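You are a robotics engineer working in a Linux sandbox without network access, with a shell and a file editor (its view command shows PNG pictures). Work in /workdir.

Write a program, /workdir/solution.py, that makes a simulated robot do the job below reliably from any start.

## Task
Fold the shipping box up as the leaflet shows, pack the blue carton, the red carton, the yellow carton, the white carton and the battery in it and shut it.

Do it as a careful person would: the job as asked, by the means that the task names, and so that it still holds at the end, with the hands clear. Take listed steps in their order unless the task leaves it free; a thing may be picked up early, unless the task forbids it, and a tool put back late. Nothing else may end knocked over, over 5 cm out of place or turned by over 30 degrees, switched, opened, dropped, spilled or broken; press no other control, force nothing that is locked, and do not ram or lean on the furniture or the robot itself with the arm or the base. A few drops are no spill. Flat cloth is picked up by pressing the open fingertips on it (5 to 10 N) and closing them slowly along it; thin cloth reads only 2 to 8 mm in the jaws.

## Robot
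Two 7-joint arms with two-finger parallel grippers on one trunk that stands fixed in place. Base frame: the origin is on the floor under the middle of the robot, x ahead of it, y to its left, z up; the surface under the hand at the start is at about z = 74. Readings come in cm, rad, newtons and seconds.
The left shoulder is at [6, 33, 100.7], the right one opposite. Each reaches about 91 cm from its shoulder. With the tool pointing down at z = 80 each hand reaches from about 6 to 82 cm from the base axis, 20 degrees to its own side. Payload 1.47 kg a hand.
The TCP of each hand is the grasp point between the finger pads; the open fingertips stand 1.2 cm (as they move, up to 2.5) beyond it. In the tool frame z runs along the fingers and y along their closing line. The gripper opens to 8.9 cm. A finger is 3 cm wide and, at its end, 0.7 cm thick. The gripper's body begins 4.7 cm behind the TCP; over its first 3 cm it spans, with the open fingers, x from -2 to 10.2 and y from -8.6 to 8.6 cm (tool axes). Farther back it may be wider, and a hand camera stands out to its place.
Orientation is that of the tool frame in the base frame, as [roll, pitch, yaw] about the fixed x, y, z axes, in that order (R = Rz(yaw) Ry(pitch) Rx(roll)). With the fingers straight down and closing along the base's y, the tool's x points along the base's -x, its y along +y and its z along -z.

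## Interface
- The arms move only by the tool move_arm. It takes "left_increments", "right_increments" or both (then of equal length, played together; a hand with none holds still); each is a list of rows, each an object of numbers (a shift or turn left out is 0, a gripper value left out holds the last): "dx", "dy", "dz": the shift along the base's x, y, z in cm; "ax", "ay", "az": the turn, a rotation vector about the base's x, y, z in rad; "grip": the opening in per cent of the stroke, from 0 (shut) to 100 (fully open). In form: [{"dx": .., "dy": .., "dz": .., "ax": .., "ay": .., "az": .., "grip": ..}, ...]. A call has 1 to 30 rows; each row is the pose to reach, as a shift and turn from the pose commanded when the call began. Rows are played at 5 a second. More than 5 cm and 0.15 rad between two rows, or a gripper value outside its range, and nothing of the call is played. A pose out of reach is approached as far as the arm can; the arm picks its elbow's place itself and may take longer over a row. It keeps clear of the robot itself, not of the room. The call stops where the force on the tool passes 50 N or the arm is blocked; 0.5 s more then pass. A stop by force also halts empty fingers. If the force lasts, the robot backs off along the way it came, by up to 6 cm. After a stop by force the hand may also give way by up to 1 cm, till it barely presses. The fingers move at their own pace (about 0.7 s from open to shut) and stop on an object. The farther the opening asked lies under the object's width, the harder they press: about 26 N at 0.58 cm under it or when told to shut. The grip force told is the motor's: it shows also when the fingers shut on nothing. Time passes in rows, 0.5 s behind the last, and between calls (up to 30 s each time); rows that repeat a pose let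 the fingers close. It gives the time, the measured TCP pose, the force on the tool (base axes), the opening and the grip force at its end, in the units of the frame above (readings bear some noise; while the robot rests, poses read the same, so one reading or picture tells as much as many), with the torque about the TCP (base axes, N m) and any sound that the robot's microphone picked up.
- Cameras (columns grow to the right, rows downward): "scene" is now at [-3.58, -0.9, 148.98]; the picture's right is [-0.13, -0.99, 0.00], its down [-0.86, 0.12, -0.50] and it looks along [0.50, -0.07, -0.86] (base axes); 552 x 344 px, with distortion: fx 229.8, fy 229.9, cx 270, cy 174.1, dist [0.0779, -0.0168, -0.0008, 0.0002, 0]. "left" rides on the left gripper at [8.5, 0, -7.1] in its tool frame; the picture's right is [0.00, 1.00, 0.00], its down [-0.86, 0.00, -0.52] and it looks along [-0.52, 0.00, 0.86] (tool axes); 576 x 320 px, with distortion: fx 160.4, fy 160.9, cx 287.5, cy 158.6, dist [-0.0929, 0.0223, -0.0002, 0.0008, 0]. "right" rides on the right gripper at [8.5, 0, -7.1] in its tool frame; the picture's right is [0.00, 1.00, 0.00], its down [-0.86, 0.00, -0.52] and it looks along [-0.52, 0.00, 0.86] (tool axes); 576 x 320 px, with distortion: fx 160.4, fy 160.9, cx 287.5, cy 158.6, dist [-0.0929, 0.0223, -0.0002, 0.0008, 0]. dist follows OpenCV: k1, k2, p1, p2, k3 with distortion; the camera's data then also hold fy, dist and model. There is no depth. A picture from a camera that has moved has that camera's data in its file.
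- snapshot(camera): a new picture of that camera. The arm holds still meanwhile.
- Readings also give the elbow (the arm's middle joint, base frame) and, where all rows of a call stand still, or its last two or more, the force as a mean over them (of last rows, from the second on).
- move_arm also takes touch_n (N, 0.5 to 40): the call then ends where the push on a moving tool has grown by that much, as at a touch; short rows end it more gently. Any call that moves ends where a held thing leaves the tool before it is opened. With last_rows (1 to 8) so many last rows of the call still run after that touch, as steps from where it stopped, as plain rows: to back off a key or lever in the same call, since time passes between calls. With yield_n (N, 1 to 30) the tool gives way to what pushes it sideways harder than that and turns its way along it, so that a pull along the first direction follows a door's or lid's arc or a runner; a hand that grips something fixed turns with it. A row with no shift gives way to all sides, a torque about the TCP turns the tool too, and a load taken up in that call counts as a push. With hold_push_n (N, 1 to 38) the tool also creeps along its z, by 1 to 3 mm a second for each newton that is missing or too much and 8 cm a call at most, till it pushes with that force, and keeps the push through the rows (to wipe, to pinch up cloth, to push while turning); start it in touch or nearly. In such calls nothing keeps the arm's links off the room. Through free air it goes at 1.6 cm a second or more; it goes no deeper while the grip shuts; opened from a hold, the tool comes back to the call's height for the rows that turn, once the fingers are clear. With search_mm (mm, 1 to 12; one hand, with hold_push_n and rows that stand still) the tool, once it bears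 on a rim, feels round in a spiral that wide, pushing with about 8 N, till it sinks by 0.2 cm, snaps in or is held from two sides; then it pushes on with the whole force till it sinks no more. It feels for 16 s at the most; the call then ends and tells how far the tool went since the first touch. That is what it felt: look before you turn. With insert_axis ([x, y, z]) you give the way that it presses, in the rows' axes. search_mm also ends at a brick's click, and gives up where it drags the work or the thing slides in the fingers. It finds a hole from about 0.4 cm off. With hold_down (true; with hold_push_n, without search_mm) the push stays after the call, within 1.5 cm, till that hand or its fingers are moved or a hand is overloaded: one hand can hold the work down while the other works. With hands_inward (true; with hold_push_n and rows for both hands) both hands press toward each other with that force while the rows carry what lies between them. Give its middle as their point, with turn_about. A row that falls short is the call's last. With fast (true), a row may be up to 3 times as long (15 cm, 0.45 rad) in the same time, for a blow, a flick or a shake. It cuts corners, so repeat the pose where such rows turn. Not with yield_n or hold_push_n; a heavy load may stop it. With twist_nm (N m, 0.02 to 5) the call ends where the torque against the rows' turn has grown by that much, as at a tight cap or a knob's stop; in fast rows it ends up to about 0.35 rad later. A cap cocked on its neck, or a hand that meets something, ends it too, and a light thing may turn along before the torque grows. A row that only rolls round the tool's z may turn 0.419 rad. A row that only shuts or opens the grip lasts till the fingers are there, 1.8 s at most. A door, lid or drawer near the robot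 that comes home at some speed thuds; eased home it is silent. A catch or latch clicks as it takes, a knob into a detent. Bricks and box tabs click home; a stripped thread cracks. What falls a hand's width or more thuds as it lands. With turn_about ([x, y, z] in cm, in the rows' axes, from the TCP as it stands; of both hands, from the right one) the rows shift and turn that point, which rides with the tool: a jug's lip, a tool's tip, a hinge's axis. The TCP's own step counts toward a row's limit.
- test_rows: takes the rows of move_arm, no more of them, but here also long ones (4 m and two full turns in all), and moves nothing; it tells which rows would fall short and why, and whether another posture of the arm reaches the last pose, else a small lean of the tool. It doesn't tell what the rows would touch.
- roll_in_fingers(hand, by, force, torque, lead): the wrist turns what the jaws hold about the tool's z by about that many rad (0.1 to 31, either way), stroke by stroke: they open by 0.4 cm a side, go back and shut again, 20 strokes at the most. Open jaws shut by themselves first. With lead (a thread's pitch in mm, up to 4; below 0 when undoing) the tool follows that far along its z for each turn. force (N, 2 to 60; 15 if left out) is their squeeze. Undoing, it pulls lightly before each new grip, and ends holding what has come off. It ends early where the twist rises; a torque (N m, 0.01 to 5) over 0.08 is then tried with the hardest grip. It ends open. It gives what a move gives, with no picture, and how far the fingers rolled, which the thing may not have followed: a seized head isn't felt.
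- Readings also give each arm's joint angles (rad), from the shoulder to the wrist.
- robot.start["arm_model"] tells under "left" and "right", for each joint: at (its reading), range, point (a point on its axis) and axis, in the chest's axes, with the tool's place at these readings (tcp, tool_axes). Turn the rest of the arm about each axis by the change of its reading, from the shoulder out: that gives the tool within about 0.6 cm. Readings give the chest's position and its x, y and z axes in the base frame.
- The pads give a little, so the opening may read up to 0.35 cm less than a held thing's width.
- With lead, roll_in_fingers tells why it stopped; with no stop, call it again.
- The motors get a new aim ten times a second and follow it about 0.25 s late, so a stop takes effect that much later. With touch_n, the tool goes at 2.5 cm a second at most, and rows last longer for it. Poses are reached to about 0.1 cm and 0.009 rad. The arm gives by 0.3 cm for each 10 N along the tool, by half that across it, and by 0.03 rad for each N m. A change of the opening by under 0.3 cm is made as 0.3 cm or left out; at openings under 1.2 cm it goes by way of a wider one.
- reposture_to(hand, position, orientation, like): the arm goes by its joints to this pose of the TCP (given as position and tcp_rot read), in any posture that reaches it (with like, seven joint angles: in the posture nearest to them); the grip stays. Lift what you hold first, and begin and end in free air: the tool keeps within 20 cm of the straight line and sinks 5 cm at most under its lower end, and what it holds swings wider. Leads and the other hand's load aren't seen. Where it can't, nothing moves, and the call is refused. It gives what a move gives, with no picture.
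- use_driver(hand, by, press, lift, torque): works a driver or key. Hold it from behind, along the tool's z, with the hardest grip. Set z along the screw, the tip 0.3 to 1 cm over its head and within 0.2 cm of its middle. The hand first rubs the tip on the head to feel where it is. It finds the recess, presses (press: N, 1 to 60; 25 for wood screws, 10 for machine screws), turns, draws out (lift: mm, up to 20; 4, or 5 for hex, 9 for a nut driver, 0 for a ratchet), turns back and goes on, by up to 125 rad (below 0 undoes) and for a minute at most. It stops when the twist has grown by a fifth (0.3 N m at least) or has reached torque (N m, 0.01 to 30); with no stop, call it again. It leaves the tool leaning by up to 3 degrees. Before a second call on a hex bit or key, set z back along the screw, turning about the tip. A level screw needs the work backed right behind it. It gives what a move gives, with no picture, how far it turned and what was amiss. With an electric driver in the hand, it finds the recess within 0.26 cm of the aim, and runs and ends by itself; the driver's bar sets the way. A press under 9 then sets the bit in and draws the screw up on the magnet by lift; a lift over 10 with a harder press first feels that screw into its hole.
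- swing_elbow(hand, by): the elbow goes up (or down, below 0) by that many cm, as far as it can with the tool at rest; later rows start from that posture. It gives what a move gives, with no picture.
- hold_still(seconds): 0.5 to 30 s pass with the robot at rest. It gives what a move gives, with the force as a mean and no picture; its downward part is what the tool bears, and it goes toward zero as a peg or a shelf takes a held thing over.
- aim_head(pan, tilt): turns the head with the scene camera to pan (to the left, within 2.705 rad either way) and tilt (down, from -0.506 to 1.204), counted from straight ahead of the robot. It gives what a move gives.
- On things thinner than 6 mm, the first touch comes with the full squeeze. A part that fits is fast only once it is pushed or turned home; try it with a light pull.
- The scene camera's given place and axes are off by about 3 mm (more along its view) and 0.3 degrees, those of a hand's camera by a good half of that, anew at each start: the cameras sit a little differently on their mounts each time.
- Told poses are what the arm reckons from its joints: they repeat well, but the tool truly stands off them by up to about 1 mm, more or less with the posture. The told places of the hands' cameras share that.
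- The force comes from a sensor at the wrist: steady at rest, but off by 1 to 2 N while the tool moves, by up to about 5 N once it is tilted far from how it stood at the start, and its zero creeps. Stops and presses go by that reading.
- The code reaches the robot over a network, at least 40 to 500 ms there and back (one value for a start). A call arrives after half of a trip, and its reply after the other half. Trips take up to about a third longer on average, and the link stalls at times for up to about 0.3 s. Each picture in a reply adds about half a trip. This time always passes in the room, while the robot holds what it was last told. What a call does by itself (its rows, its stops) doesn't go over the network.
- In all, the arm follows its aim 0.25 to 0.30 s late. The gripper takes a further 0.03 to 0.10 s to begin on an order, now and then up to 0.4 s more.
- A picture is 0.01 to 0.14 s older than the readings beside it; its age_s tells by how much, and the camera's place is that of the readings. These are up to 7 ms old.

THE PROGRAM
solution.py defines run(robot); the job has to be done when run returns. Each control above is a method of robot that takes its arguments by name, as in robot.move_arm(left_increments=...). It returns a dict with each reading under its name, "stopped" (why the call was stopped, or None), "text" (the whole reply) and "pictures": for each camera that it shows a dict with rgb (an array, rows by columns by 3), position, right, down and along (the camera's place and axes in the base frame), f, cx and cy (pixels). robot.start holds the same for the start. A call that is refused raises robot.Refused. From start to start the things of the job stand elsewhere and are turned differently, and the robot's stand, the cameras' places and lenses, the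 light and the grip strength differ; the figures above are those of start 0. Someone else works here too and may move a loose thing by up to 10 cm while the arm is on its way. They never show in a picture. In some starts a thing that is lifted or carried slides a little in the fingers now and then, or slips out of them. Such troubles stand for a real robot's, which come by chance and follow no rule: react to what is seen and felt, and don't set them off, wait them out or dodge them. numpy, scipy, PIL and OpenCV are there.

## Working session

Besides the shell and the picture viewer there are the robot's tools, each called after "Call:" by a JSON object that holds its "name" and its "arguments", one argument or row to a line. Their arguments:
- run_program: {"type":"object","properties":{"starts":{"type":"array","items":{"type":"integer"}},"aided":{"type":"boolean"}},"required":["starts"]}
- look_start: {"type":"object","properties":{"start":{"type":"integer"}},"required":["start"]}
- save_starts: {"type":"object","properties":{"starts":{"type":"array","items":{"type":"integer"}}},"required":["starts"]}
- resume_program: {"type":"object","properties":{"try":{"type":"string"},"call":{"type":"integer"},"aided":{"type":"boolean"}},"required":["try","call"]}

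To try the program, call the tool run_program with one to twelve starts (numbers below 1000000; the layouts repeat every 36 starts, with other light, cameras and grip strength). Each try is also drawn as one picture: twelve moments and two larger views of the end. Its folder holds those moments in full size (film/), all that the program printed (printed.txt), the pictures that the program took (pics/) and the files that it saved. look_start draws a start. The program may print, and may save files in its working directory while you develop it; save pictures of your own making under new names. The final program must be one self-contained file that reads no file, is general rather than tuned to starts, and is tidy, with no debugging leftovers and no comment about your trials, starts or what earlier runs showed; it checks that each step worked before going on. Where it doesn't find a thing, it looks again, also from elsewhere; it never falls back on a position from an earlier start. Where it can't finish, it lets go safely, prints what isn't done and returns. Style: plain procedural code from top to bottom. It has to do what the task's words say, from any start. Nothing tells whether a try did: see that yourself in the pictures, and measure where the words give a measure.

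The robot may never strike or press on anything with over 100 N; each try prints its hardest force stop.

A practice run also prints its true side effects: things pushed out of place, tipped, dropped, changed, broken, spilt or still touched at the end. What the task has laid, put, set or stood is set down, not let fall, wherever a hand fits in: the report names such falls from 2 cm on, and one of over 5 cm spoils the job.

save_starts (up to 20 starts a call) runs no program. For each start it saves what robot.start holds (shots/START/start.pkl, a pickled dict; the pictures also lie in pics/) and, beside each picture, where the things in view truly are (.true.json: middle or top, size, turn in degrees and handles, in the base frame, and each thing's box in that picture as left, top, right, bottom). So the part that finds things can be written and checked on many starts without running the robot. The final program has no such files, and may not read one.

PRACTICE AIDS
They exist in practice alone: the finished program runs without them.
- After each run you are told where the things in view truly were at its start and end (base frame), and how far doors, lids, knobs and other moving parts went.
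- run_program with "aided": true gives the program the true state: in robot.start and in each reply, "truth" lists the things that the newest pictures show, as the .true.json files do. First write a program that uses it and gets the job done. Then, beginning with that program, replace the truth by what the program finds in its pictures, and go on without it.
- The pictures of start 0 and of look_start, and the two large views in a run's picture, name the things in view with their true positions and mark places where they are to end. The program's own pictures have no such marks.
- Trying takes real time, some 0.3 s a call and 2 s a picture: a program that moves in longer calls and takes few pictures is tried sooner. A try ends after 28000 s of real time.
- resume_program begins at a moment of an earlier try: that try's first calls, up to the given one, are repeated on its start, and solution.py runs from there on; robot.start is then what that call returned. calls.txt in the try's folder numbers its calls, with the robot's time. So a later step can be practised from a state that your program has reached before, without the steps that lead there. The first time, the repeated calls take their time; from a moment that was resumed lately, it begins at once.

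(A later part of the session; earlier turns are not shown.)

```bash
cd /workdir; sed -n 1,430p src/c_steps.py
```

```text
# ---------------------------------------------------------------- holding and moving the box

def brace(s, push=np.zeros(3)):
    """Brings the hand that bears on the box's floor to 27 N down and to the given level push on the card."""
    for _ in range(3):
        error = force(s) + push - 27 * Z
        if np.linalg.norm(error) < 3:
            return
        play({s: shifted(S.aim[s], error / 18)}, step=0.4)


def hold_floor(s):
    """Pins the box to the table with the shut fingers, leaning away from the other hand."""
    rotation = lean(90 * s, 25)
    play({s: [tip((1.5, 1.8 * s, z), rotation) for z in (10, 7)]})
    play({s: tip((1.5, 1.8 * s, -0.3), rotation)}, touch=8)
    if tip_place(s)[2] > 0.9:
        raise Snag("something lies under the holding hand")
    brace(s)


def hold_side(s):
    """Grips a side wall and holds it upright."""
    upright, inward = lean(), lean(-90 * s, 1.5)
    play({s: [tip((2.5, 9.8 * s, z), upright, 4.6) for z in (10, 6)]})
    if play({s: tip((2.5, 9.8 * s, 3.5), upright, 4.6)}, touch=6):
        raise Snag("the fingers missed the side wall")
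    play({s: [tip((2.5, 9.7 * s, z), upright, 4) for z in (2, 1)]
          + [tip((2.5, 9.15 * s, z), inward, gap) for z, gap in ((0.9, 0.8), (0.9, 0), (0.9, 0), (0.55, 0))]})
    if not 0.1 < reading(s, "finger_gap") < 0.7:
        raise Snag("the side wall is not between the fingers")


def hold_front(s, depth=1.9):
    """Grips the finished front wall, leaning away from the other hand."""
    rotation = lean(90 * s, 25, -90 * s)
    grip = np.array([-6.8, 4.5 * s, depth])
    play({s: [tip(grip - back * rotation[:, 2], rotation, 2.6) for back in (9, 6.5 - depth)]})
    if play({s: tip(grip, rotation, 2.6)}, touch=6):
        raise Snag("the fingers missed the front wall")
    play({s: [tip(grip, rotation, gap) for gap in (1.4, 0, 0)]})
    if not 0.6 < reading(s, "finger_gap") < 1.4:
        raise Snag("the front wall is not between the fingers")


def take_hold(s, hold):
    """Sees to it that hand s holds the box in the given way and that the other hand has looked where the box is."""
    for _ in range(3):
        if S.holder == (s, hold):
            return
        if S.holder:
            let_go()
            look_at_box()
        before = S.box[:2]
        S.holder = s, hold
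        hold(s)
        look_at_box()
        if np.hypot(*np.subtract(S.box[:2], before)) > 1.5:
            let_go()
    raise Snag("the box does not stay put")


def let_go():
    """Takes the holding hand off the box."""
    if S.holder:
        s, hold = S.holder
        S.holder = None
        opened = with_gap(S.aim[s], 0 if hold is hold_floor else 2.6)
        play({s: [opened, opened, shifted(opened, 2 * Z), shifted(opened, 8 * Z)]})
        park(s)


def box_path(*places):
    """The holding hand's poses that take the box through these places (x, y, yaw, tilt)."""
    position, rotation, gap = S.aim[S.holder[0]]
    origin, axes = frame(*S.box)
    frames = [frame(*place) for place in places]
    return [(o + a @ axes.T @ (position - origin), a @ axes.T @ rotation, gap) for o, a in frames]


def move_box(x, y, yaw, tilt=0.0):
    goal = np.array([x, y, yaw, tilt])
    count = int(np.abs((goal - S.box) / [1.2, 1.2, 4, 4]).max()) + 1
    play({S.holder[0]: box_path(*np.linspace(S.box, goal, count + 1)[1:])})
    note_box(goal)


def item_outline(name):
    """Points round the foot of an item, in the base frame."""
    x, y, yaw, size = S.items[name]
    return np.array([[x, y, TABLE] + level(yaw) * i * size[0] / 2 + level(yaw + 90) * j * size[1] / 2
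                     for i in (-1, -0.5, 0, 0.5, 1) for j in (-1, 1)])


def loose_outlines():
    loose = [item_outline(name) for name in S.items if not in_box(name)]
    return np.vstack(loose) if loose else np.full((1, 3), 1e3)


def open_spots(shifts):
    """The places, among these shifts, that the box can be slid to and turned at without touching anything."""
    here, things = np.array(S.box[:2]), loose_outlines()[:, :2]
    room = min(13.2, np.linalg.norm(things - here, axis=1).min())
    spots = [here]
    for shift in shifts:
        way = here + np.linspace(0, 1, 8)[:, None] * shift
        in_lane = abs((way[-1] - S.blank[:2]) @ level(S.blank[2] + 90)[:2]) < 10
        if in_lane and way[-1, 0] > S.table_front + 10 and np.linalg.norm(way[:, None] - things, axis=2).min() >= room:
            spots.append(way[-1])
    return spots


def spots_around():
    return open_spots([np.array([i, j]) for i in range(-12, 13) for j in range(-12, 13) if np.hypot(i, j) <= 12])


def awkwardness(spot):
    """How far a place of the box lies from where both hands work best."""
    return np.hypot(1.5 * (spot[0] - 43), spot[1])


def handy_spot():
    return min(spots_around(), key=awkwardness)


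def near_place():
    """A place nearer the robot that the box gets to by sliding along its own length, its flat lid on free table."""
    spots = open_spots([-level(S.box[2])[:2] * way for way in np.arange(2, 10.1, 0.5)])
    return *min(spots, key=lambda spot: abs(spot[0] - 45)), S.box[2]


def draw_near(place):
    take_hold(RIGHT, hold_front)
    move_box(*place)


# ---------------------------------------------------------------- folding

def lift_side(s):
    """Raises the edge of a side that lies flat: one pad pushes on the edge and takes it up by friction."""
    def at(out, z, tilt=6):
        return tip((0, s * (9.15 + out), z), lean(90 * s, tilt), 6, s * V)

    brace(-s, 4 * s * V)
    # The finger comes down over the card and goes out over the edge, so that it cannot land on a thing beside it.
    play({s: [at(3.3, z) for z in (9, 3, 1.5)] + [at(3.8, 0.9)]})
    unloaded = force(s)[2]
    play({s: [at(6.5, 0.9)] + [at(5.5, z) for z in (0.7, 0.2, -0.15, -0.35)]}, step=1)
    table = -0.35 + np.clip((force(s)[2] - unloaded) / 28, 0, 0.6)
    play({s: [at(4.85, table - 0.3)] + [at(4.1, table - press) for press in (0.35, 0.25, 0.15, 0.1, 0.1)]}, step=1)
    squeeze = 0.75 + np.clip((12 - s * force(s)[1]) / 12, -0.5, 0.6)

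    def rising(angle):
        """The pad keeps a little under the edge's arc, leans in under the card and eases its push."""
        out = 4.85 * cosd(angle) - squeeze * np.interp(angle, [10, 30, 50, 72], [1, 0.9, 0.6, 0.45])
        z = table + 4.85 * sind(angle) - np.interp(angle, [0, 25, 50, 72], [0.1, 0.45, 0.4, 0.2])
        return at(out, z, min(33, 6 + 0.6 * angle))

    play({s: [rising(angle) for angle in np.r_[0, 0, 1:15:2, 16:53:4]]})
    lifted = s * force(s)[1] > 1.2
    play({s: [rising(angle) for angle in (57, 62, 67, 72)]})
    play({s: shifted(S.aim[s], 2.5 * s * V + 0.5 * Z)}, step=1)
    if not lifted:
        raise Snag("the edge slid off the finger")


def fold_side(s):
    """Stands a side wall up.  It is bent far over and held there, since the crease springs back."""
    take_hold(-s, hold_floor)
    if S.fold[f"{HAND[s]} side"] < 22:
        lift_side(s)
    rotation = lean(90 * s, 33)

    def at(angle):
        height = max(0.6, 0.15 + 3.8 * sind(angle) - 0.5 * cosd(angle))
        return tip((0, s * (9.15 + 3.8 * cosd(angle) + 0.5 * sind(angle)), height), rotation)

    play({s: [tip((0, 16.8 * s, 4.5), rotation), tip((0, 15 * s, 1.7), rotation), tip((0, 14.3 * s, 0.7), rotation)]
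          + [at(angle) for angle in np.linspace(15, 151, 15)]}, step=2.5)
    wait(6)
    play({s: [at(angle) for angle in (139, 127, 114, 100, 90, 80, 70)] + [tip((0, 14 * s, 9), rotation)]}, step=2.5)
    S.fold[f"{HAND[s]} side"] = 82


def fold_ear(s, end):
    """Swings an ear (end -1: front, +1: back) into the box and pinches it toward its side wall to set the crease."""
    take_hold(-s, hold_floor if end < 0 else hold_front)
    inner = -s * V
    wall = 9.2 + 2.5 * cosd(min(90, S.fold[f"{HAND[s]} side"]))

    def at(angle, z=2.6, aside=0):
        u = 8.32 + 4.2 * cosd(angle) + 0.15 * sind(angle)
        v = wall - 4.2 * sind(angle) + 0.15 * cosd(angle) + (0.9 if angle < 90 else 0) + aside
        return tip((end * u, s * v, z), lean(180, max(0, 12 * end * cosd(min(angle, 90)))), 6.5, inner)

    def pinch(gap, z=2.6):
        return tip((end * 1.6, s * (9.3 - gap), z), lean(), gap, inner)

    play({s: [at(0, 9, 1.6), at(0, 6, 1.6)]})
    if play({s: at(0, aside=1.6)}, touch=6):
        raise Snag("a finger came down on something")
    play({s: [at(angle) for angle in np.linspace(0, 115, 12)] + [pinch(4.5), pinch(3), pinch(1.7)]}, step=2.5)
    wait(3)
    # The ear slips off the inner finger while the outer one still backs the side wall.
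    play({s: [pinch(3.6), shifted(pinch(4), -2.4 * end * U)]
          + [shifted(pinch(4, z), 1.2 * s * V - 2.4 * end * U) for z in (2.6, 9)]}, step=2.5)
    S.fold[f"{HAND[s]} {'front' if end < 0 else 'back'} ear"] = 96


def top_hinge(wall, top=0):
    """The crease between the wall's top and the inner wall, with the front wall and its top at these angles."""
    return np.array([-7.15, 0, 0.15]) + 4.82 * slope(180 - wall) + 0.69 * slope(180 - wall - top)


def at_front(s, point, tilt, gap=0.0, finger=None):
    """Jaws across the front wall, the wrist tilted toward the robot by that much and a little off the other hand."""
    rotation = turn(V, -tilt) @ lean(90 * s, 12, 90 * s)
    return tip(point + 1.2 * s * V + 0.3 * slope(90 + tilt), rotation, gap, finger)


def lift_front(s):
    """Raises the front wall by its free edge.  If it lies flat, the box is tipped back so that a pad gets under that."""
    take_hold(-s, hold_side)
    place, start = S.box[:3], S.fold["front wall"] + (S.fold["wall top"] + S.fold["inner wall"]) / 2

    def at(angle, radius=10.1):
        tilt, edge = min(18, 90 - angle) - S.box[3], np.array([-7.15, 0, 0.15]) + radius * slope(180 - angle)
        return at_front(s, edge - 2.2 * slope(90 + tilt), tilt, 8.5, -U)

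    if start < 25:
        move_box(*place, -10)
        play({s: [shifted(at(start - 8, 13), 8 * Z), at(start - 8, 13)]})
        play({s: [at(angle) for angle in np.linspace(start - 8, 25, 9)]}, step=1)
        tilts, lifting = np.linspace(-10, 0, 6)[1:], []
        lowering = box_path(*[(*place, tilt) for tilt in tilts])
        for tilt, angle in zip(tilts, np.linspace(30, 50, 5)):
            S.box = *place, tilt
            lifting.append(at(angle))
        play({s: lifting, -s: lowering})
    else:
        start = min(start, 60) - 10
        play({s: [shifted(at(start, 13), 8 * Z), at(start, 13)] + [at(angle) for angle in np.linspace(start, 50, 6)]})
    play({s: [at(angle) for angle in (56, 62, 68, 74)] + [at(80, 9.8), at(86, 9.6)]})
    crease_inner_wall(s)


def crease_inner_wall(s):
    """Grips the raised inner wall and takes the front wall down again under it, which sets the crease between them."""
    def at(wall, bend, gap=0, up=0):
        point = top_hinge(wall) + (1.7 + up) * slope(180 - wall - bend)
        return at_front(s, point, 90 - wall - bend, gap, -U if gap > 3 else None)

    play({s: [at(86, 0, gap) for gap in (8.5, 3.1, 0.8, 0, 0)]})
    if not 0.1 < reading(s, "finger_gap") < 0.7:
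        raise Snag("the inner wall is not between the fingers")
    play({s: [at(*angles) for angles in np.linspace((86, 0), (30, 62), 9)]})
    wait(1)
    play({s: [at(*angles) for angles in np.linspace((30, 62), (42, 28), 5)] + [at(42, 28, 3), at(42, 28, 3, 6)]})
    S.fold.update({"front wall": 40, "wall top": 1, "inner wall": 25})


def pinch_front(s, tilt):
    """Shut fingers on the doubled front wall, the outer one at the same place whatever the tilt."""
    return with_gap(at_front(s, np.array([-7.3, 0, 1.9]), tilt, 0.96 + max(0, tilt) / 30, -U), 0)


def shear_front(s):
    """Rocks the shut fingers, which takes the inner wall down along the ears and so turns the wall's top over."""
    play({s: [pinch_front(s, tilt) for tilt in (-3, -6, -9, -9, -5, 0, 0)]})


def fold_front(s):
    """Pushes the front wall upright, rolls its inner half over the ears and presses the tabs into the floor."""
    take_hold(-s, hold_side)
    start = min(S.fold["front wall"], 88), S.fold["wall top"] + S.fold["inner wall"]

    def on_inner_wall(wall, bend, tilt, off=0.0):
        """Where the tip of the inner finger's pad is when that finger bears on the inner wall."""
        angle = wall + bend - 90
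        return (top_hinge(wall, np.interp(bend, [45, 95, 130, 165], [10, 50, 50, 20])) + 3.2 * slope(90 - angle)
                + (0.15 + off + max(0, 0.7 * cosd(angle + tilt))) * slope(180 - angle))

    def push(wall, bend, off=0.0):
        tilt = np.interp(bend, [50, 80], [18, 4])
        return at_front(s, on_inner_wall(wall, bend, tilt, off), tilt)

    def roll(bend):
        """The inner finger takes the inner wall round, and the outer one comes down behind the front wall."""
        tilt = np.interp(bend, [125, 160], [4, 17])
        point = on_inner_wall(np.interp(bend, [80, 100, 140, 165], [89, 87, 87, 89]), bend, tilt)
        behind = np.interp(bend, [105, 120, 145, 165], [-9, -7.9, -7.8, -7.5])
        return at_front(s, point, tilt, (point[0] - behind) / cosd(tilt), U)

    def prop(wall, gap=8.5, off=0.0):
        """The outer finger's pad bears on the front wall, just under its top."""
        return at_front(s, np.array([-7.3 - off, 0, 0.15]) + 4.8 * slope(180 - wall), 24, gap, -U)

    if start[1] < 68:
        # An open finger folds when it is pushed from behind, so the fingers stay shut until they press straight down.
        upright = 89, max(45, start[1])
        way = np.r_[np.linspace(start, upright, 9), np.linspace(upright, (89, 80), 6)[1:]]
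        play({s: [shifted(push(*start, 2), 6 * Z), push(*start, 2)] + [push(*angles) for angles in way]})
        play({s: roll(80)}, step=0.3)
        play({s: [roll(bend) for bend in range(85, 116, 5)]})
    else:
        # An inner wall that is bent over already would only fold further under a push.
        play({s: [shifted(prop(start[0], off=2), 8 * Z), prop(start[0], off=2)]
              + [prop(wall) for wall in np.linspace(start[0], 89, 10)]})
        play({s: [prop(89, 4.4), roll(115)]}, step=0.3)
    for last in (135, 150, 165):
        # The free ear may stick under the inner wall; easing off and coming again lets it slide home.
        play({s: [roll(bend) for bend in range(last - 15, last + 1, 5)]})
        for _ in range(3):
            if np.linalg.norm(force(s)) > (last - 90) / 3:
                play({s: [roll(last - back) for back in (8, 16, 24, 16, 8, 0)]})
        if np.linalg.norm(force(s)) > 32:
            raise Snag("the inner wall jams")
    play({s: [pinch_front(s, tilt) for tilt in (17, 17, 17, 14, 11, 8, 5, 2, 0, 0)]})
    for _ in range(2):
        if reading(s, "finger_gap") > 1.05:
            shear_front(s)
    if not 0.7 < reading(s, "finger_gap") < 1.25:
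        raise Snag("the inner wall is not down against the front wall")
    seat_tabs(s)


def seat_tabs(s):
    """While hand s pinches the doubled front wall, the other presses on its top until both tabs click home."""
    other, pinch = -s, S.aim[s]
    rotation = lean(90 * other, 35)
    opened = with_gap(S.aim[other], 3.1)
    S.holder = None
    play({other: [opened, shifted(opened, 8 * Z), tip((-3, 8.5 * other, 10), rotation)]
          + [tip((-6.6, 6.5 * other, z), rotation) for z in (8, 6.5, 5.8, 5.4)]})
    for _ in range(12):
        lack = 36 - np.linalg.norm(force(other))
        if locked():
            break
        if lack > 3:
            play({other: shifted(S.aim[other], -min(0.4, lack / 45) * Z)}, step=0.2)
        else:
            shear_front(s)
    play({s: shifted(pinch, -0.8 * Z)}, step=0.2)
    play({s: [with_gap(shifted(pinch, -0.5 * Z), 1.3)] * 2 + [with_gap(pinch, 3.1), with_gap(shifted(pinch, 8 * Z), 3.1)]})
    play({other: [tip((-6.6, 6.5 * other, z), rotation) for z in (4.8, 5.6, 9)]})


def lid_hinge(wall):
    """The crease between the back wall, at this angle, and the lid."""
    return np.array([7.15, 0, 0.15]) + 4.8 * slope(wall)


def raise_back(s):
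    """Tips the box so that a finger gets under the lid, sets it down again and pushes the back wall upright."""
    take_hold(-s, hold_front)
    move_box(*S.box[:3], 20)
    move_box(*handy_spot(), -20 * -s, 20)
    flat = (*S.box[:3], 0.0)
    lowering = box_path(*[(*flat[:3], tilt) for tilt in (15, 10, 5, 0)])
    S.box = flat

    def at(angle):
        tilt = np.interp(angle, [36, 60], [50, 72])
        height = 0.15 + 11.3 * sind(angle) - (2.3 * cosd(tilt) + 1.1) / sind(tilt)
        return tip((8.75 + 11.3 * cosd(angle), 10.5 * s, height), lean(90 * s, tilt))

    play({s: [tip((17.5, 20 * s, 11), lean(90 * s, 50)), tip((17.5, 16 * s, 4.5), lean(90 * s, 50)), at(34)]}, step=3)
    play({s: [at(angle) for angle in (34, 36, 40, 45)], -s: lowering})
    play({s: [at(angle) for angle in np.linspace(50, 97, 9)]})
    wait(4)
    play({s: [at(angle) for angle in np.linspace(90, 50, 5)] + [tip((16, 19 * s, 10), lean(90 * s, 65))]})
    S.fold["back wall"] = 42


def in_plane(out, along, skew, flip):
    """Tool rotation that lies in a panel's plane and comes in from its edge `out`, skewed toward `along`."""
    z = -(cosd(skew) * out + sind(skew) * along)
    x = flip * (sind(skew) * out - cosd(skew) * along)
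    return np.array([x, np.cross(z, x), z]).T


def crease(s, at, first, last, rest):
    """Grips a panel of the lid by its faces, bends it from the first angle to the last and eases it back to rest."""
    play({s: [at(first, 7, 10), at(first, 7), at(first, 0.8), at(first), at(first)]})
    if not 0.1 < reading(s, "finger_gap") < 1.2:
        play({s: [at(first, 7), at(first, 7, 10)]})
        raise Snag("the card is not between the fingers")
    play({s: [at(angle) for angle in np.linspace(first, last, int((last - first) / 7.5) + 2)[1:]]})
    wait(2)
    play({s: [at(angle) for angle in np.linspace(last, rest, 5)[1:]] + [at(rest, 3), at(rest, 3, 8)]})


def fold_flap(s):
    take_hold(-s, hold_front)
    face_lid(s)
    lid = S.fold["back wall"] + S.fold["lid"]
    hinge = lid_hinge(S.fold["back wall"]) + 13.3 * slope(lid) + 5.2 * s * V

    def at(angle, gap=0, back=0):
        rotation = in_plane(s * V, slope(lid + angle), 30, 1)
        return tip(hinge + 2.1 * slope(lid + angle) - back * rotation[:, 2], rotation, gap)

    crease(s, at, max(15, S.fold["lid flap"]), 112, 62)
    S.fold["lid flap"] = 63


def fold_wing(s):
    take_hold(-s, hold_front)
    face_lid(s)
    lid = S.fold["back wall"] + S.fold["lid"]
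    hinge = lid_hinge(S.fold["back wall"]) + 8.6 * slope(lid) + 8.76 * s * V

    def at(angle, gap=0, back=0):
        out = s * V * cosd(angle) + slope(lid + 90) * sind(angle)
        rotation = in_plane(out, slope(lid), 20, -1)
        return tip(hinge + 1.3 * out - back * rotation[:, 2], rotation, gap)

    crease(s, at, max(20, S.fold[f"{HAND[s]} lid wing"]), 104, 58)
    S.fold[f"{HAND[s]} lid wing"] = 58


def face_lid(s):
    """Turns the box so that the lid comes within easy reach of hand s."""
    if abs(S.box[2] - 20 * s) > 8:
        move_box(*handy_spot(), 20 * s)
        look_at_box()


# ---------------------------------------------------------------- packing
```

```bash
cd /workdir; sed -n 431,850p src/c_steps.py
```

```text
def hand_points(pose):
    """Points on the outside of the fingers, the gripper, its camera and the wrist, in the base frame."""
    position, rotation, gap = pose
    finger = ((0, 0), (0, 0.7), (2, 0), (2, 1.2), (3.5, 1.3), (5, 2.8), (6, 3.7), (7.5, 4.2), (9, 4.2))
    points = [(x, side * (gap / 2 + out), -back) for back, out in finger for x in (-1.45, 0, 1.45) for side in (-1, 1)]
    points += [(x, y, -7.2) for x in (-3, 0, 3) for y in (-4, -2, 0, 2, 4)]
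    points += [(x, y, z) for x, z in ((5, -8), (7.3, -7.5), (9.3, -8.5), (11.2, -10), (10, -13)) for y in (-3, 0, 3)]
    points += [(5 * cosd(a), 5 * sind(a), -back) for a in range(0, 360, 45) for back in (13, 18, 24, 30)]
    return position + fingertip(rotation, gap) + np.array(points) @ rotation.T


def grip_pose(point, camera, tilt, gap, back=0.0):
    """Fingers round a thing that stands at a point (base frame), leaning away from the camera's bearing."""
    rotation = lean(camera + 180, tilt, camera)
    fingers = point + Z * (0.5 + 1.1 * sind(tilt)) - back * rotation[:, 2]
    return fingers - fingertip(rotation, gap), rotation, gap


def unwound(s, point, camera):
    """The camera's bearing counted so that it stays within the wrist's range, and how far it turns the wrist."""
    outward = bearing(point - shoulder(s))
    return outward + wrap(camera - outward), abs(wrap(camera - outward))


def choose_grip(s, name, heights):
    """The easiest grip on an item that the arm reaches without touching anything else."""
    x, y, yaw, size = S.items[name]
    point, options = np.array([x, y, TABLE + ground(x, y)]), []
    for skew in (0, -15, 15, -30, 30) + ((-75, 75, 90) if size[0] < 6.5 else ()):
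        lengthwise = abs(skew) > 45
        width = size[0] if lengthwise else size[1]
        off = abs(wrap(skew, 90))
        span = width * cosd(off) + size[1] * sind(off) if lengthwise else width / cosd(off) + 2.9 * sind(off) / cosd(off)
        for slack in (2.0, 1.0):
            gap = min(span + slack, STROKE - 0.1)
            for flip in (0, 180):
                camera, winding = unwound(s, point, yaw + skew + flip)
                for tilt in (0, 14, 28, 42) if winding < 135 else ():
                    pose = grip_pose(point, camera, tilt, gap)
                    direct = not lengthwise and tilt < 30
                    cost = (off / 15 + tilt / 14 + winding / 120 + (2 - slack) + 5 * (not direct)
                            + 5 * max(0, overreach(s, pose)) + 4 * collisions(heights, hand_points(pose)))
                    options.append((cost, SimpleNamespace(point=point, camera=camera, tilt=tilt, gap=gap, width=width,
                                                          direct=direct)))
    return min(options, key=lambda option: option[0])[1]


def swing(start, end, tilt, gap, back=0.0):
    """Way points from one (point, camera bearing) to another, turning the wrist the way the bearings say."""
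    count = int(abs(end[1] - start[1]) / 45) + 1
    return [grip_pose(start[0] + (end[0] - start[0]) * k, start[1] + (end[1] - start[1]) * k, tilt, gap, back)
            for k in np.arange(1, count + 1) / count]


def camera_bearing(s):
    return unwound(s, S.aim[s][0], bearing(S.aim[s][1][:, 0]))[0]


def pick(s, name, grip):
    """Closes the fingers on an item, after a last look from just above it."""
    point = np.array([*S.items[name][:2], grip.point[2]])
    start = S.aim[s][0] * [1, 1, 0] + Z * (TABLE + 16), camera_bearing(s)
    above = point + 15 * Z - level(grip.camera) * 6 * sind(grip.tilt)
    play({s: swing(start, (above, grip.camera), grip.tilt, grip.gap)
          + [grip_pose(point, grip.camera, grip.tilt, grip.gap, 6)]})
    x, y, yaw, _ = S.items[name]
    if not look_at_item(s, name):
        S.items.pop(name, None)
        raise Snag(f"the {name} is not under the hand")
    if np.hypot(S.items[name][0] - x, S.items[name][1] - y) > 1.5 or abs(wrap(S.items[name][2] - yaw, 180)) > 20:
        raise Snag(f"the {name} has moved")
    grip.point = np.array([*S.items[name][:2], point[2]])
    grip.camera += wrap(S.items[name][2] - yaw, 180)
    play({s: [grip_pose(grip.point, grip.camera, grip.tilt, grip.gap, back) for back in (5, 3)]})
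    if play({s: grip_pose(grip.point, grip.camera, grip.tilt, grip.gap)}, touch=5):
        # The item may lie on another one: it is then gripped at the height that the fingers have got to.
        grip.point[2] = TABLE + tip_place(s)[2] - 0.2
    near = grip_pose(grip.point, grip.camera, grip.tilt, grip.width + 0.3)
    play({s: [near, with_gap(near, 0), with_gap(near, 0)]}, step=0.1)
    if not ITEMS[name][0][2] - 0.5 < reading(s, "finger_gap") < grip.width + 0.5:
        play({s: [with_gap(near, grip.gap)] * 2})
        raise Snag(f"the {name} is not between the fingers")
    grip.width = reading(s, "finger_gap")


def carry(s, grip, goal, camera):
    """Takes the gripped item round the lid and over the walls to a point, and sets it down there."""
    start, end = to_box(grip.point), to_box(goal)
    side = np.sign(start[1]) if abs(start[1]) > 6 else s
    corners = []
    if start[0] > 4 and abs(start[1]) < 21 and np.abs(start[:2]).max() > 10:
        corners.append((start[0], 21 * side, 0))
    if start[0] > 4 and np.abs(start[:2]).max() > 10 and abs(end[1]) < 10:
        corners.append((2, 21 * side, 0))
    way = [grip.point] + [to_base(corner) for corner in corners]
    if not corners:
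        way.append((grip.point + goal) / 2)
    clear = 7.2 * Z
    poses = [grip_pose(grip.point + Z, grip.camera, grip.tilt, grip.width)]
    poses += [grip_pose(point + clear, grip.camera, grip.tilt, grip.width) for point in way]
    poses += swing((way[-1] + clear, grip.camera), (goal + clear, camera), grip.tilt, grip.width)
    poses = [with_gap(pose, 0) for pose in poses]
    play({s: poses}, carrying=True)
    if not lower(s, grip, goal, camera):
        play({s: poses[:0:-1]}, carrying=True)
        lower(s, grip, grip.point, grip.camera)
        release(s)
        raise Snag("the item does not go down at its place")
    release(s)


def lower(s, grip, goal, camera):
    """Lowers the gripped item until it touches.  Returns whether it has got down to the ground."""
    if abs(reading(s, "finger_gap") - grip.width) > 0.6:
        raise Snag("the item has slipped from the fingers")
    for height, step in ((3, 1.5), (-0.05, 0.4)):
        if play({s: with_gap(grip_pose(goal + height * Z, camera, grip.tilt, grip.width), 0)}, step, 3, carrying=True):
            break
    return tip_place(s)[2] < goal[2] - TABLE + 1.9 + 1.1 * sind(grip.tilt)


def release(s):
    position, rotation, gap = with_gap(S.aim[s], reading(s, "finger_gap") + 0.7)
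    play({s: [(position - back * rotation[:, 2], rotation, gap) for back in (0, 0, 2, 8)]})


def free_spot(s, name, grip, heights):
    """A bare place on the table, well within reach, where an item can be set down to be gripped anew."""
    spots = [grip.point + (i, j, 0) for i in range(-20, 21, 2) for j in range(-20, 21, 2)]

    def cost(point):
        upright = grip_pose(point, 0, 0, 0)
        beside = abs(to_box(point)[1]) < 17 or to_box(point)[1] * s < 0
        return (np.linalg.norm(point - grip.point) / 10 + max(0, overreach(s, upright) + 2) + 10 * beside
                + 10 * (point[0] < S.table_front + 6) + max(0, 9 - elbow_room(heights, point)))

    return min(spots, key=cost) * [1, 1, 0] + TABLE * Z


def in_place(name):
    """Whether an item lies in the box where it leaves room for the others."""
    if not stowed(name):
        return False
    _, place, direction = ITEMS[name]
    x, y, yaw, _ = S.items[name]
    off = np.abs(to_box((x, y, TABLE))[:2] - place) / ((1.2, 0.7) if direction == 0 else (0.7, 1.2))
    return off.max() < 1 and abs(wrap(yaw - S.box[2] - direction, 180)) < 12


def stowed(name):
    """Whether an item lies in the box and out of the way of the lid's wings and flap."""
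    if not in_box(name):
        return False
    u, v, _ = to_box(item_outline(name)).T
    return u.min() > -5.7 and u.max() < 7.3 and np.abs(v).max() < 8.4


def clearance(place, points):
    """How far points on the table lie from the box and from under its open lid."""
    origin, axes = frame(*place)
    u, v, _ = ((points - origin) @ axes).T
    return np.hypot(np.maximum(np.abs(u - 7.3) - 14.7, 0), np.maximum(np.abs(v) - np.where(u > 8, 11, 9.4), 0)).min()


def packing_place():
    """Where both hands reach into the box and it leaves room round the items that are still to be packed."""
    things = loose_outlines()

    def cost(place):
        far = max(overreach(s, grip_pose(frame(*place)[0] + 5 * level(place[2]), 0, 0, 0)) for s in HAND)
        return awkwardness(place) / 10 + abs(place[2]) / 15 + max(0, 7 - clearance(place, things)) + 3 * max(0, far)

    return min(((*spot, yaw) for spot in spots_around() for yaw in range(-40, 41, 5)), key=cost)


def hold_packed(s):
    hold_front(s, 3.2)


def lies_at(place):
    return np.hypot(place[0] - S.box[0], place[1] - S.box[1]) < 2 and abs(place[2] - S.box[2]) < 6


def slide_box(place):
    take_hold(RIGHT, hold_packed if any(map(in_box, ITEMS)) else hold_front)
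    move_box(*place)
    let_go()


def pack_next():
    """One go at bringing the next item to its place.  An item that has given trouble lets the others go first."""
    name = min((name for name in ITEMS if not in_place(name) or name in S.let_fall), key=lambda name: S.goes[name] // 3)
    S.goes[name] += 1
    find_items()
    if name not in S.items:
        raise Snag(f"the {name} is nowhere to be seen")
    if not in_box(name) and clearance(S.box, item_outline(name)) < 3 and not lies_at(packing_place()):
        slide_box(packing_place())
        look_at_box()
    point = np.array([*S.items[name][:2], TABLE])
    v = to_box(point)[1]
    s = int(np.sign(v)) if abs(v) > 10 else LEFT if point[1] > S.box[1] else RIGHT
    if in_box(name):
        s = RIGHT if ITEMS[name][1][1] < 0 or name == "yellow carton" else LEFT
    watch(s, point)
    look_at_item(s, name)
    if name not in S.items or np.hypot(*(S.items[name][:2] - point[:2])) > 4:
        raise Snag(f"the {name} is not where it was thought to be")
    if in_place(name) and name not in S.let_fall:
        return
    heights = height_map(name)
    grip = choose_grip(s, name, heights)
    pick(s, name, grip)
    if grip.direct:
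        _, place, direction = ITEMS[name]
        goal = to_base((*place, 0.3))
        camera = unwound(s, goal, S.box[2] - s * direction)[0]
    else:
        goal = free_spot(s, name, grip, heights)
        camera = unwound(s, goal, S.box[2] - 90 * s if grip.tilt < 30 else grip.camera)[0]
    del S.items[name]
    S.let_fall.add(name)
    carry(s, grip, goal, camera)
    S.let_fall.remove(name)
    S.items[name] = (goal[0], goal[1], camera + (90 if grip.width > 4 else 0), ITEMS[name][0])
    if not look_at_item(s, name):
        S.items.pop(name, None)
        raise Snag(f"the {name} is not where it was set down")


# ---------------------------------------------------------------- shutting

def cradle(s, wall, lid, out, ahead, gap, back=0.0, shift=(0, 0, 0)):
    """Half-open fingers straddling the crease between lid and wing: one behind the lid, one outside the wing."""
    wrist = np.array([0, sind(35) * s, cosd(35)])
    y = np.array([-0.6, 0.66 * s, -0.46])
    y -= wrist * (y @ wrist)
    y /= np.linalg.norm(y)
    x = np.cross(y, wrist) * np.sign(np.cross(y, wrist)[0])
    rotation = np.array([x, np.cross(x, wrist), -wrist]).T
    wing = lid_hinge(wall) + 9.5 * slope(wall + lid) + ahead * slope(wall + lid + 90) + (8.76 + out) * s * V + shift
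    return tip(wing + 1.45 * x - gap / 2 * y + back * wrist, rotation, gap)


def shut_wings():
    """Both hands raise the lid, squeeze its wings in and lower them between the side walls."""
    def both(path, step=4.0):
        play({s: path(s) for s in HAND}, step)

    def sag(lid):
        return np.interp(lid, [15, 55], [0, -0.4]), 0, np.interp(lid, [0, 8, 25, 50], [0, -0.25, -0.25, 0])

    start = S.fold["back wall"] + S.fold["lid"] - 9
    both(lambda s: [cradle(s, start, 0, 1.7, 0, 3, back) for back in (9, 0)])
    both(lambda s: [cradle(s, wall, 0, 1.7, 1.65 * (wall - start) / (90 - start), 3)
                    for wall in np.linspace(start, 90, 7)[1:]], 2)
    both(lambda s: [cradle(s, 90, 2, *squeeze) for squeeze in
                    ((1.0, 1.75, 3.2), (0.5, 2.1, 3.8), (-0.1, 2.4, 4.2), (-0.4, 2.4, 4.2))])
    for angles in ((8, 14, 20), (26, 32, 38), (44, 50, 56, 62)):
        both(lambda s: [cradle(s, 90, lid, -0.4, 2.4, 4.2, shift=sag(lid)) for lid in angles])
        if max(np.linalg.norm(force(s)) for s in HAND) > 12:
            both(lambda s: [cradle(s, 90, lid, 1.0, 2.4, 4.2) for lid in (angles[0], angles[0] / 2, 0)])
            raise Snag("a wing stands on a wall")
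    both(lambda s: [cradle(s, 90, 62, 1.0, 2.4, 4.2, back, sag(62)) for back in (0, 10)])
    S.fold.update({"back wall": 90, "lid": 57, "left lid wing": 90, "right lid wing": 90})


def tuck_flap(s):
    """Bends the flap in behind the front wall and presses the lid home, while the other hand backs the box."""
    other, camera, v = -s, -90 * s, 2.5 * s
    backing, start = lean(90 * other, 25), S.fold["back wall"] + S.fold["lid"] - 90

    def on_flap(lid, flap, radius, up=0):
        point = lid_hinge(90) + 13.3 * slope(90 + lid) + radius * slope(90 + lid + flap) + 0.15 * slope(lid + flap)
        return tip(point + v * V + up * Z, lean(180, 30, camera), 3.4, -U)

    play({other: [tip(point, backing) for point in ((11, 12 * other, 14), (11, 4 * other, 7), (10.5, 2 * other, 3),
                                                    (8.5, 2 * other, 3))],
          s: [on_flap(start, 45, 3, 8)] + [on_flap(start, 45, 3, 5)] * 3})
    play({s: [on_flap(start, *bend) for bend in ((45, 3), (65, 3), (80, 2.8), (95, 2.6), (105, 2.5), (112, 2.5))]
          + [on_flap(lid, 112, 2.4) for lid in np.linspace(start, 75, 6)[1:]]})
    u = tip_place(s, U)[0]

    def on_lid(z, tilt=0, gap=5.6):
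        return tip((u, v, z), lean(180, tilt, camera), gap, U)

    play({s: [on_lid(7.1, 24, 3.8), on_lid(6.7, 15, 4.4), on_lid(6.2, 8, 5.2), on_lid(5.6)]})
    for z in (5.2, 4.9, 4.75):
        play({s: on_lid(z)}, step=0.2)
        if force(s)[2] > 6:
            break
    wait(2)
    play({s: on_lid(10), other: tip((11, 2 * other, 3), backing)})
    play({other: tip((11, 6 * other, 11), backing)})
    S.fold.update({"lid": 90, "lid flap": 90})


# ---------------------------------------------------------------- the job

def attempt(what, action, done, *creases, goes=3):
    """Does a step until a look at the box, and at the creases that the step bends, shows that it has worked."""
    for _ in range(goes):
        if done():
            return
        stage(what)
        try:
            action()
            park(*free_hands())
            look_at_box(*creases)
        except (Snag, S.robot.Refused) as snag:
            print(f"{what}: {snag}")
            recover(creases)
    if not done():
        raise Stuck(what)


def recover(creases):
    """Gets both hands clear and takes a fresh look, from farther out if the first one fails."""
    for aside in (0, 6):
        try:
            back_off()
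            park(LEFT, RIGHT)
            play({s: shifted(park_pose(s), aside * (s * V + Z)) for s in HAND})
            look_at_box(*creases)
            return
        except (Snag, S.robot.Refused) as snag:
            print(f"looking again: {snag}")


def back_off():
    """Opens the fingers and draws the hands back along their own axes, the holding hand last."""
    last, S.holder = S.holder[0] if S.holder else RIGHT, None
    for s in (-last, last):
        for _ in range(3):
            position, rotation, _ = S.aim[s]
            gap = reading(s, "finger_gap")
            gap = min(STROKE, gap + 2) if gap > 0.1 else 0
            way = np.clip(TABLE + 18 - position[2], 0, 9)
            try:
                play({s: [(position, rotation, gap)] * 2 + [(position - way * rotation[:, 2], rotation, gap)]}, step=2)
                break
            except Snag:
                continue
    S.box = *S.box[:3], 0.0


def folded(panel, angle):
    return lambda: S.fold[panel] > angle


def strain_at_front(s):
    """How hard it is for hand s to work the front wall, camera outward, while the other hand holds its side."""
    winding = unwound(s, to_base((0, 0, 0)), S.box[2] + 90 * s)[1]
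    return winding + 20 * max(0, overreach(-s, tip((2.5, -9.15 * s, 1), lean())) + 2)


def fold(panel, action, angle):
    attempt(f"folding the {panel}", action, folded(panel, angle), [panel], goes=5)


def fold_box():
    first, front = min(HAND, key=strain_at_front), FRONT[:3]
    for s in (first, -first):
        fold(f"{HAND[s]} side", lambda: fold_side(s), 66)
    for s in (-first, first):
        fold(f"{HAND[s]} front ear", lambda: fold_ear(s, -1), 72)
    attempt("raising the front wall", lambda: lift_front(first), folded("inner wall", 12), front)
    attempt("locking the front wall", lambda: fold_front(first), locked, front, goes=5)
    place = near_place()
    attempt("drawing the box near", lambda: draw_near(place), lambda: lies_at(place))
    for s in (LEFT, RIGHT):
        fold(f"{HAND[s]} back ear", lambda: fold_ear(s, 1), 72)
    fold("back wall", lambda: raise_back(RIGHT), 30)
    fold("lid flap", lambda: fold_flap(RIGHT), 45)
    for s in (RIGHT, LEFT):
        fold(f"{HAND[s]} lid wing", lambda: fold_wing(s), 42)


def pack_box():
    place = packing_place()
    attempt("placing the box for packing", lambda: slide_box(place), lambda: lies_at(place) and not S.holder)
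    attempt("packing the items", pack_next,
            lambda: all(stowed(name) and (name not in S.let_fall or S.goes[name] > 4) for name in ITEMS), goes=24)


def shut_box():
    place = (*handy_spot(), 0)
    attempt("squaring the box", lambda: slide_box(place),
            lambda: abs(S.box[2]) < 8 and awkwardness(S.box) < awkwardness(place) + 3)
    lid, wings = ["back wall", "lid"], [[f"{side} lid wing"] for side in HAND.values()]
    attempt("lowering the wings into the box", shut_wings, folded("lid", 40), lid, *wings)
    attempt("tucking in the flap", lambda: tuck_flap(LEFT), lambda: S.fold["lid"] > 82 and S.fold["lid flap"] > 70,
            ["lid", "lid flap"])


def begin(robot):
    S.robot, S.reply = robot, robot.start
    S.aim = {s: (*measured(s), min(STROKE, reading(s, "finger_gap"))) for s in HAND}
    S.holder, S.clicks, S.items, S.let_fall, S.goes = None, 0, {}, set(), dict.fromkeys(ITEMS, 0)
    S.box, S.fold, S.blank = (MAP_X.mean(), MAP_Y.mean(), 0.0, 0.0), dict.fromkeys(PANELS, 0.0), None
    S.mount, S.mat_colour = dict.fromkeys(("scene", *HAND.values())), {}
    S.table_front, S.mat_edge, S.free = -np.inf, -np.inf, np.zeros((len(LEVELS), *MAP_X.shape), bool)


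def run(robot):
    begin(robot)
    try:
        attempt("finding the blank", survey, lambda: S.blank is not None)
        find_items()
        fold_box()
        pack_box()
        shut_box()
        print("Done: the box is folded, packed and shut.")
    except (Stuck, Snag, robot.Refused) as trouble:
        print(f"Not finished: gave up at {trouble}.")
        recover([])
```

```bash
cd /workdir; cat tools/ds.py tools/replay.py; cat src/x_dev.py; ls shots | tr '\n' ' '; ls shots/200 shots/200/pics; cat shots/200/pics/*scene*.true.json | head -c 1500
```

```text
import pickle,glob,types,sys,numpy as np,cv2
sys.path.insert(0,'/workdir/tools')
def build(files=('a_motion.py','b_model.py','v_vision.py','c_steps.py')):
    import os
    src=''.join(open('/workdir/src/'+f).read() for f in files if os.path.exists('/workdir/src/'+f))
    m=types.ModuleType('m'); exec(compile(src,'prog','exec'),m.__dict__); open('/tmp/prog.py','w').write(src); return m
def look(run,start,n): return pickle.load(open('/workdir/runs/%03d_start%d/look%03d.pkl'%(run,start,n),'rb'))
def tile(ims,cols):
    h=max(i.shape[0] for i in ims); w=max(i.shape[1] for i in ims); rows=-(-len(ims)//cols)
    M=np.zeros((rows*h,cols*w,3),np.uint8)
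    for k,i in enumerate(ims): M[k//cols*h:k//cols*h+i.shape[0],k%cols*w:k%cols*w+i.shape[1]]=i
    return M
def save(M,name='a'): cv2.imwrite('/workdir/view/%s.png'%name,M[...,::-1])
from kin import ARM
from scipy.spatial.transform import Rotation
def setup(m,L,start=None):
    """puts the program's state as it was at that look"""
    S=m.S; S.reply={}
    for s,h in m.HAND.items():
        p,R,g,q=L['hands'][s]; S.reply.update({h+'_position':p,h+'_tcp_rot':Rotation.from_matrix(R).as_euler('xyz'),h+'_finger_gap':g,h+'_elbow':ARM[h].fk(np.array(q))[2][3]})
    S.box,S.fold=L['box'],dict(L['fold'])
    if start is not None:
        import fake2
        o=fake2.origin(start); S.table_front,S.mat_edge,S.mat_colour=o[0]-13.3,o[1]-69,{}; S.mount={c:np.zeros(6) for c in ("scene","left","right")}
COL={'table':(0,110,0),'card':(200,160,100),'blue carton':(0,0,255),'red carton':(255,0,0),'yellow carton':(255,255,0),'white carton':(255,255,255),'battery':(255,0,255)}
def paint(m,v,solids=None,cut=None):
    cut=cut or (slice(0,m.MAP_X.shape[0]),slice(0,m.MAP_X.shape[1]))
    im=np.zeros(v.seen.shape+(3,),np.uint8); im[v.seen]=70
    for k,c in COL.items(): im[v.masks[k]]=c
    im=im[cut].copy()
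    if solids is not None:
        s=m.silhouette(v,solids,cut)>0.5; e=s&~cv2.erode(s.astype(np.uint8),np.ones((3,3))).astype(bool); im[e]=(0,255,255)
    return np.ascontiguousarray(im.transpose(1,0,2)[::-1,::-1])
"""replays the looks of a dev run offline: re.py DIR [first last]"""
import sys; sys.path.insert(0,'/workdir/tools')
from ds import *
def load(m,d,n,which='before'):
    L=pickle.load(open('/workdir/runs/%s/look%03d.pkl'%(d,n),'rb')); S=m.S
    vars(S).update(pickle.loads(L[which])); S.holder=S.holder and (S.holder[0],getattr(m,S.holder[1]))
    fs=[f for f in sorted(glob.glob('/workdir/runs/%s/state*.pkl'%d),key=lambda f:int(f.split('state')[1][:-4])) if int(f.split('state')[1][:-4])<=L['call']]
    free=pickle.load(open(fs[-1],'rb'))[1]
    S.free=np.unpackbits(free)[:len(m.LEVELS)*m.MAP_X.size].reshape(len(m.LEVELS),*m.MAP_X.shape)>0
    shots=list(L['shots']); S.reply=shots[0][2]
    def snapshot(camera):
        p,t,r=shots.pop(0); S.reply=r; return dict(pictures=p)
    S.robot=types.SimpleNamespace(snapshot=snapshot)
    return L
def views(m,L):
    out=[]
    for p,t,r in L['shots']:
        m.S.reply=r
        for c in p: out.append(m.make_view(c,p[c]))
    return out


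# ---------------------------------------------------------------- development only: truth and logging
import pickle, sys, traceback, time
np.set_printoptions(precision=1, suppress=True, linewidth=200)
D = SimpleNamespace(n=0, tag="", lo=None, hi=None, shots=[], box=None, fold={}, items={}, stop_at=STOP_AT)
TRACE, LOG, _print = open("trace.txt", "w"), open("log.txt", "w"), print


def print(*a):
    _print(*a, file=LOG, flush=True)
    _print("#", *a, file=TRACE, flush=True)
    if str(a[0]).startswith(("Not", "Done")):
        _print(*a)


class Logged:
    def __init__(self, robot):
        self.r, self.start, self.Refused, self.calls = robot, robot.start, robot.Refused, 0

    def __getattr__(self, name):
        def call(**kw):
            self.calls += 1
            try:
                r = getattr(self.r, name)(**kw)
            except self.Refused as e:
                print("   REFUSED", name, e)
                raise
            if name == "snapshot":
                D.shots.append((r["pictures"], r.get("truth", []), {k: v for k, v in S.reply.items() if k not in ("pictures", "truth")}))
                return r
            who = sys._getframe(2)
            for l in r["text"].split("\n"):
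                if not l.startswith(("t:", "stops so", "left_", "right_", "chest", "head", "truth")) and "joints allow" not in l and "as was asked" not in l:
                    print("   NOTE c%d %s: %s" % (self.calls, who.f_code.co_name, l.split("; the commanded")[0][:200]))
            q = np.array([r[h + "_joint angles"] for h in ("left", "right")])
            D.lo, D.hi = (q, q) if D.lo is None else (np.minimum(D.lo, q), np.maximum(D.hi, q))
            S.reply = r
            TRACE.write("c%d t%.0f %s/%s " % (self.calls, r["t"], who.f_code.co_name, who.f_lineno) + " | ".join(
                "%s g%.2f F%s q%s" % (tip_place(s), reading(s, "finger_gap"), force(s), np.array(reading(s, "joint angles"))) for s in HAND) + "\n")
            TRACE.flush()
            return r
        return call


def take_truth():
    T = []
    for _, truth, _ in D.shots:
        T += truth.get("things", truth) if isinstance(truth, dict) else truth
    D.fold, D.box, D.items = {}, None, []
    for t in T:
        if "now" in t and t["name"].startswith("shipping box"):
            D.fold[t["name"][13:]] = t["now"]
        elif t["name"] == "shipping box":
            D.box = (t["centre"][0], t["centre"][1], wrap(t["yaw"] + 90), 0.0)
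        elif t["name"] in ("carton", "battery"):
            D.items.append((*t["centre"], t["yaw"], max(t["size"])))
    return T


def state():
    return pickle.dumps({k: v for k, v in vars(S).items() if k not in ("robot", "reply", "free", "holder")} | dict(holder=S.holder and (S.holder[0], S.holder[1].__name__)))


def item_error(name):
    near = [t for t in D.items if t[4] == ITEMS[name][0][0]]
    if name not in S.items:
        return "%s:?" % name[:3]
    if not near:
        return ""
    t = min(near, key=lambda t: np.hypot(t[0] - S.items[name][0], t[1] - S.items[name][1]))
    return "%s:%.1f/%.0f" % (name[:3], np.hypot(t[0] - S.items[name][0], t[1] - S.items[name][1]), wrap(S.items[name][2] - t[3], 180))


def traced(name):
    real = globals()[name]

    def call(*a):
        D.shots, before, failed = [], state(), True
        try:
            result = real(*a)
            failed = False
            return result
        finally:
            T = take_truth()
            D.n += 1
            pickle.dump(dict(kind=name, args=a, tag=D.tag, shots=D.shots, before=before, after=state(), call=S.robot.calls, failed=failed), open("look%03d.pkl" % D.n, "wb"))
            short = lambda k: "".join(w[0] for w in k.split()) if "flap" not in k else "flap"
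            if name == "look_at_item":
                print("   L%d" % D.n, a[1], *([to_box((*S.items[a[1]][:2], 74))[:2], "%.0f" % wrap(S.items[a[1]][2] - S.box[2], 180)] if a[1] in S.items else []), item_error(a[1]))
            else:
                errors = [e for e in map(item_error, ITEMS) if e and (e[-1] == "?" or float(e[4:7].strip("/")) > 0.6)]
                print("   L%d box %.1f %.1f %.0f" % (D.n, *S.box[:3]), "err %.2f %.2f %.1f" % tuple(np.subtract(S.box, D.box)[:3]) if D.box else "",
                      *["%s=%.0f%s" % (short(k), v, "(%.0f)" % D.fold[k] if abs(D.fold.get(k, v) - v) > 3 and k not in ("wall top", "inner wall") or abs(D.fold.get(k, v) - v) > 15 else "") for k, v in S.fold.items()
                        if abs(v) > 3 and v not in (90, 96) or abs(D.fold.get(k, v) - v) > 15], *errors)
    globals()[name] = call


for _name in ("survey", "look_at_box", "look_at_item"):
    traced(_name)


def stage(what):
    if D.lo is not None and np.abs([D.lo, D.hi]).max() > 2.95:
        print("      q", " ".join("%s%d:%.1f..%.1f" % ("lr"[i], j + 1, D.lo[i, j], D.hi[i, j]) for i in (0, 1) for j in range(7) if D.hi[i, j] > 2.95 or D.lo[i, j] < -2.95))
    D.tag, D.lo = what, None
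    print("== %s  (call %d, t=%.0f)" % (what, S.robot.calls, S.reply["t"]))
    pickle.dump((state(), np.packbits(S.free)), open("state%03d.pkl" % S.robot.calls, "wb"))
    if D.stop_at and D.stop_at in what:
        raise KeyError("test over")


_run = run


def run(robot):
    try:
        _run(Logged(robot))
    except Exception:
        if "test over" not in repr(sys.exc_info()[1]):
            print(traceback.format_exc())
        print("Not finished: CRASH", repr(sys.exc_info()[1]))
    print("   cpu %.0f" % time.process_time())
0 1 10 11 12 13 14 15 16 17 18 19 2 20 200 201 202 203 204 205 206 207 208 209 21 210 211 212 213 214 215 216 217 218 219 22 23 24 25 26 27 28 29 3 30 31 32 33 34 35 4 5 6 7 8 9 shots/200:
pics
start.pkl

shots/200/pics:
000_left.json
000_left.png
000_left.true.json
000_right.json
000_right.png
000_right.true.json
000_scene.json
000_scene.png
000_scene.true.json
{"time_s": 0.0, "things": [{"name": "shipping box", "centre": [44.7, -11.8, 74.1], "size": [18.3, 14.3, 0.3], "yaw": -100.0, "tilt": 0, "foot_top_z": [74.0, 74.3], "box": [262, 169, 306, 200]}, {"name": "carton", "centre": [36.8, -34.3, 75.0], "size": [8.8, 3.0, 2.1], "yaw": 115.0, "tilt": 0, "foot_top_z": [74.0, 76.1], "box": [330, 187, 352, 203]}, {"name": "shipping box inside", "top": [44.9, -11.8, 74.3], "size": [15.6, 10.6], "yaw": -100.0}, {"name": "carton", "centre": [41.0, 12.4, 75.0], "size": [8.8, 3.0, 2.1], "yaw": -43.0, "tilt": 0, "foot_top_z": [74.0, 76.1], "box": [219, 185, 240, 205]}, {"name": "carton", "centre": [48.3, -34.7, 74.9], "size": [5.8, 2.4, 1.8], "yaw": 68.0, "tilt": 0, "foot_top_z": [74.0, 75.8], "box": [328, 168, 342, 177]}, {"name": "carton", "centre": [60.7, 17.4, 75.0], "size": [5.2, 2.7, 2.0], "yaw": -102.0, "tilt": 0, "foot_top_z": [74.0, 76.0], "box":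 [213, 155, 227, 163]}, {"name": "battery", "centre": [63.8, 1.6, 74.8], "size": [4.8, 2.6, 1.7], "yaw": -13.0, "tilt": 0, "foot_top_z": [74.0, 75.7], "box": [249, 149, 256, 158]}, {"name": "shipping box right side", "centre": [42.6, -23.1, 74.1], "moves": "turns", "axis": [-0.98, 0.18, 0.0], "pivot": [43.1, -20.8, 74.1], "now": 0.0, "shut_open": [90.0, 0.0], "box": [306, 173, 318, 200]}, {"name": "shipping box right front ear", "centre": [33.1, -21.4, 74.1], "handles": [[30.9, -20.5, 74.1]], "moves": "turns", "axis": [0.18, 0.98, 0.0], "pivot": [35.9, -22.0, 74.1], "now": -0.0, "shut_open": [90
```

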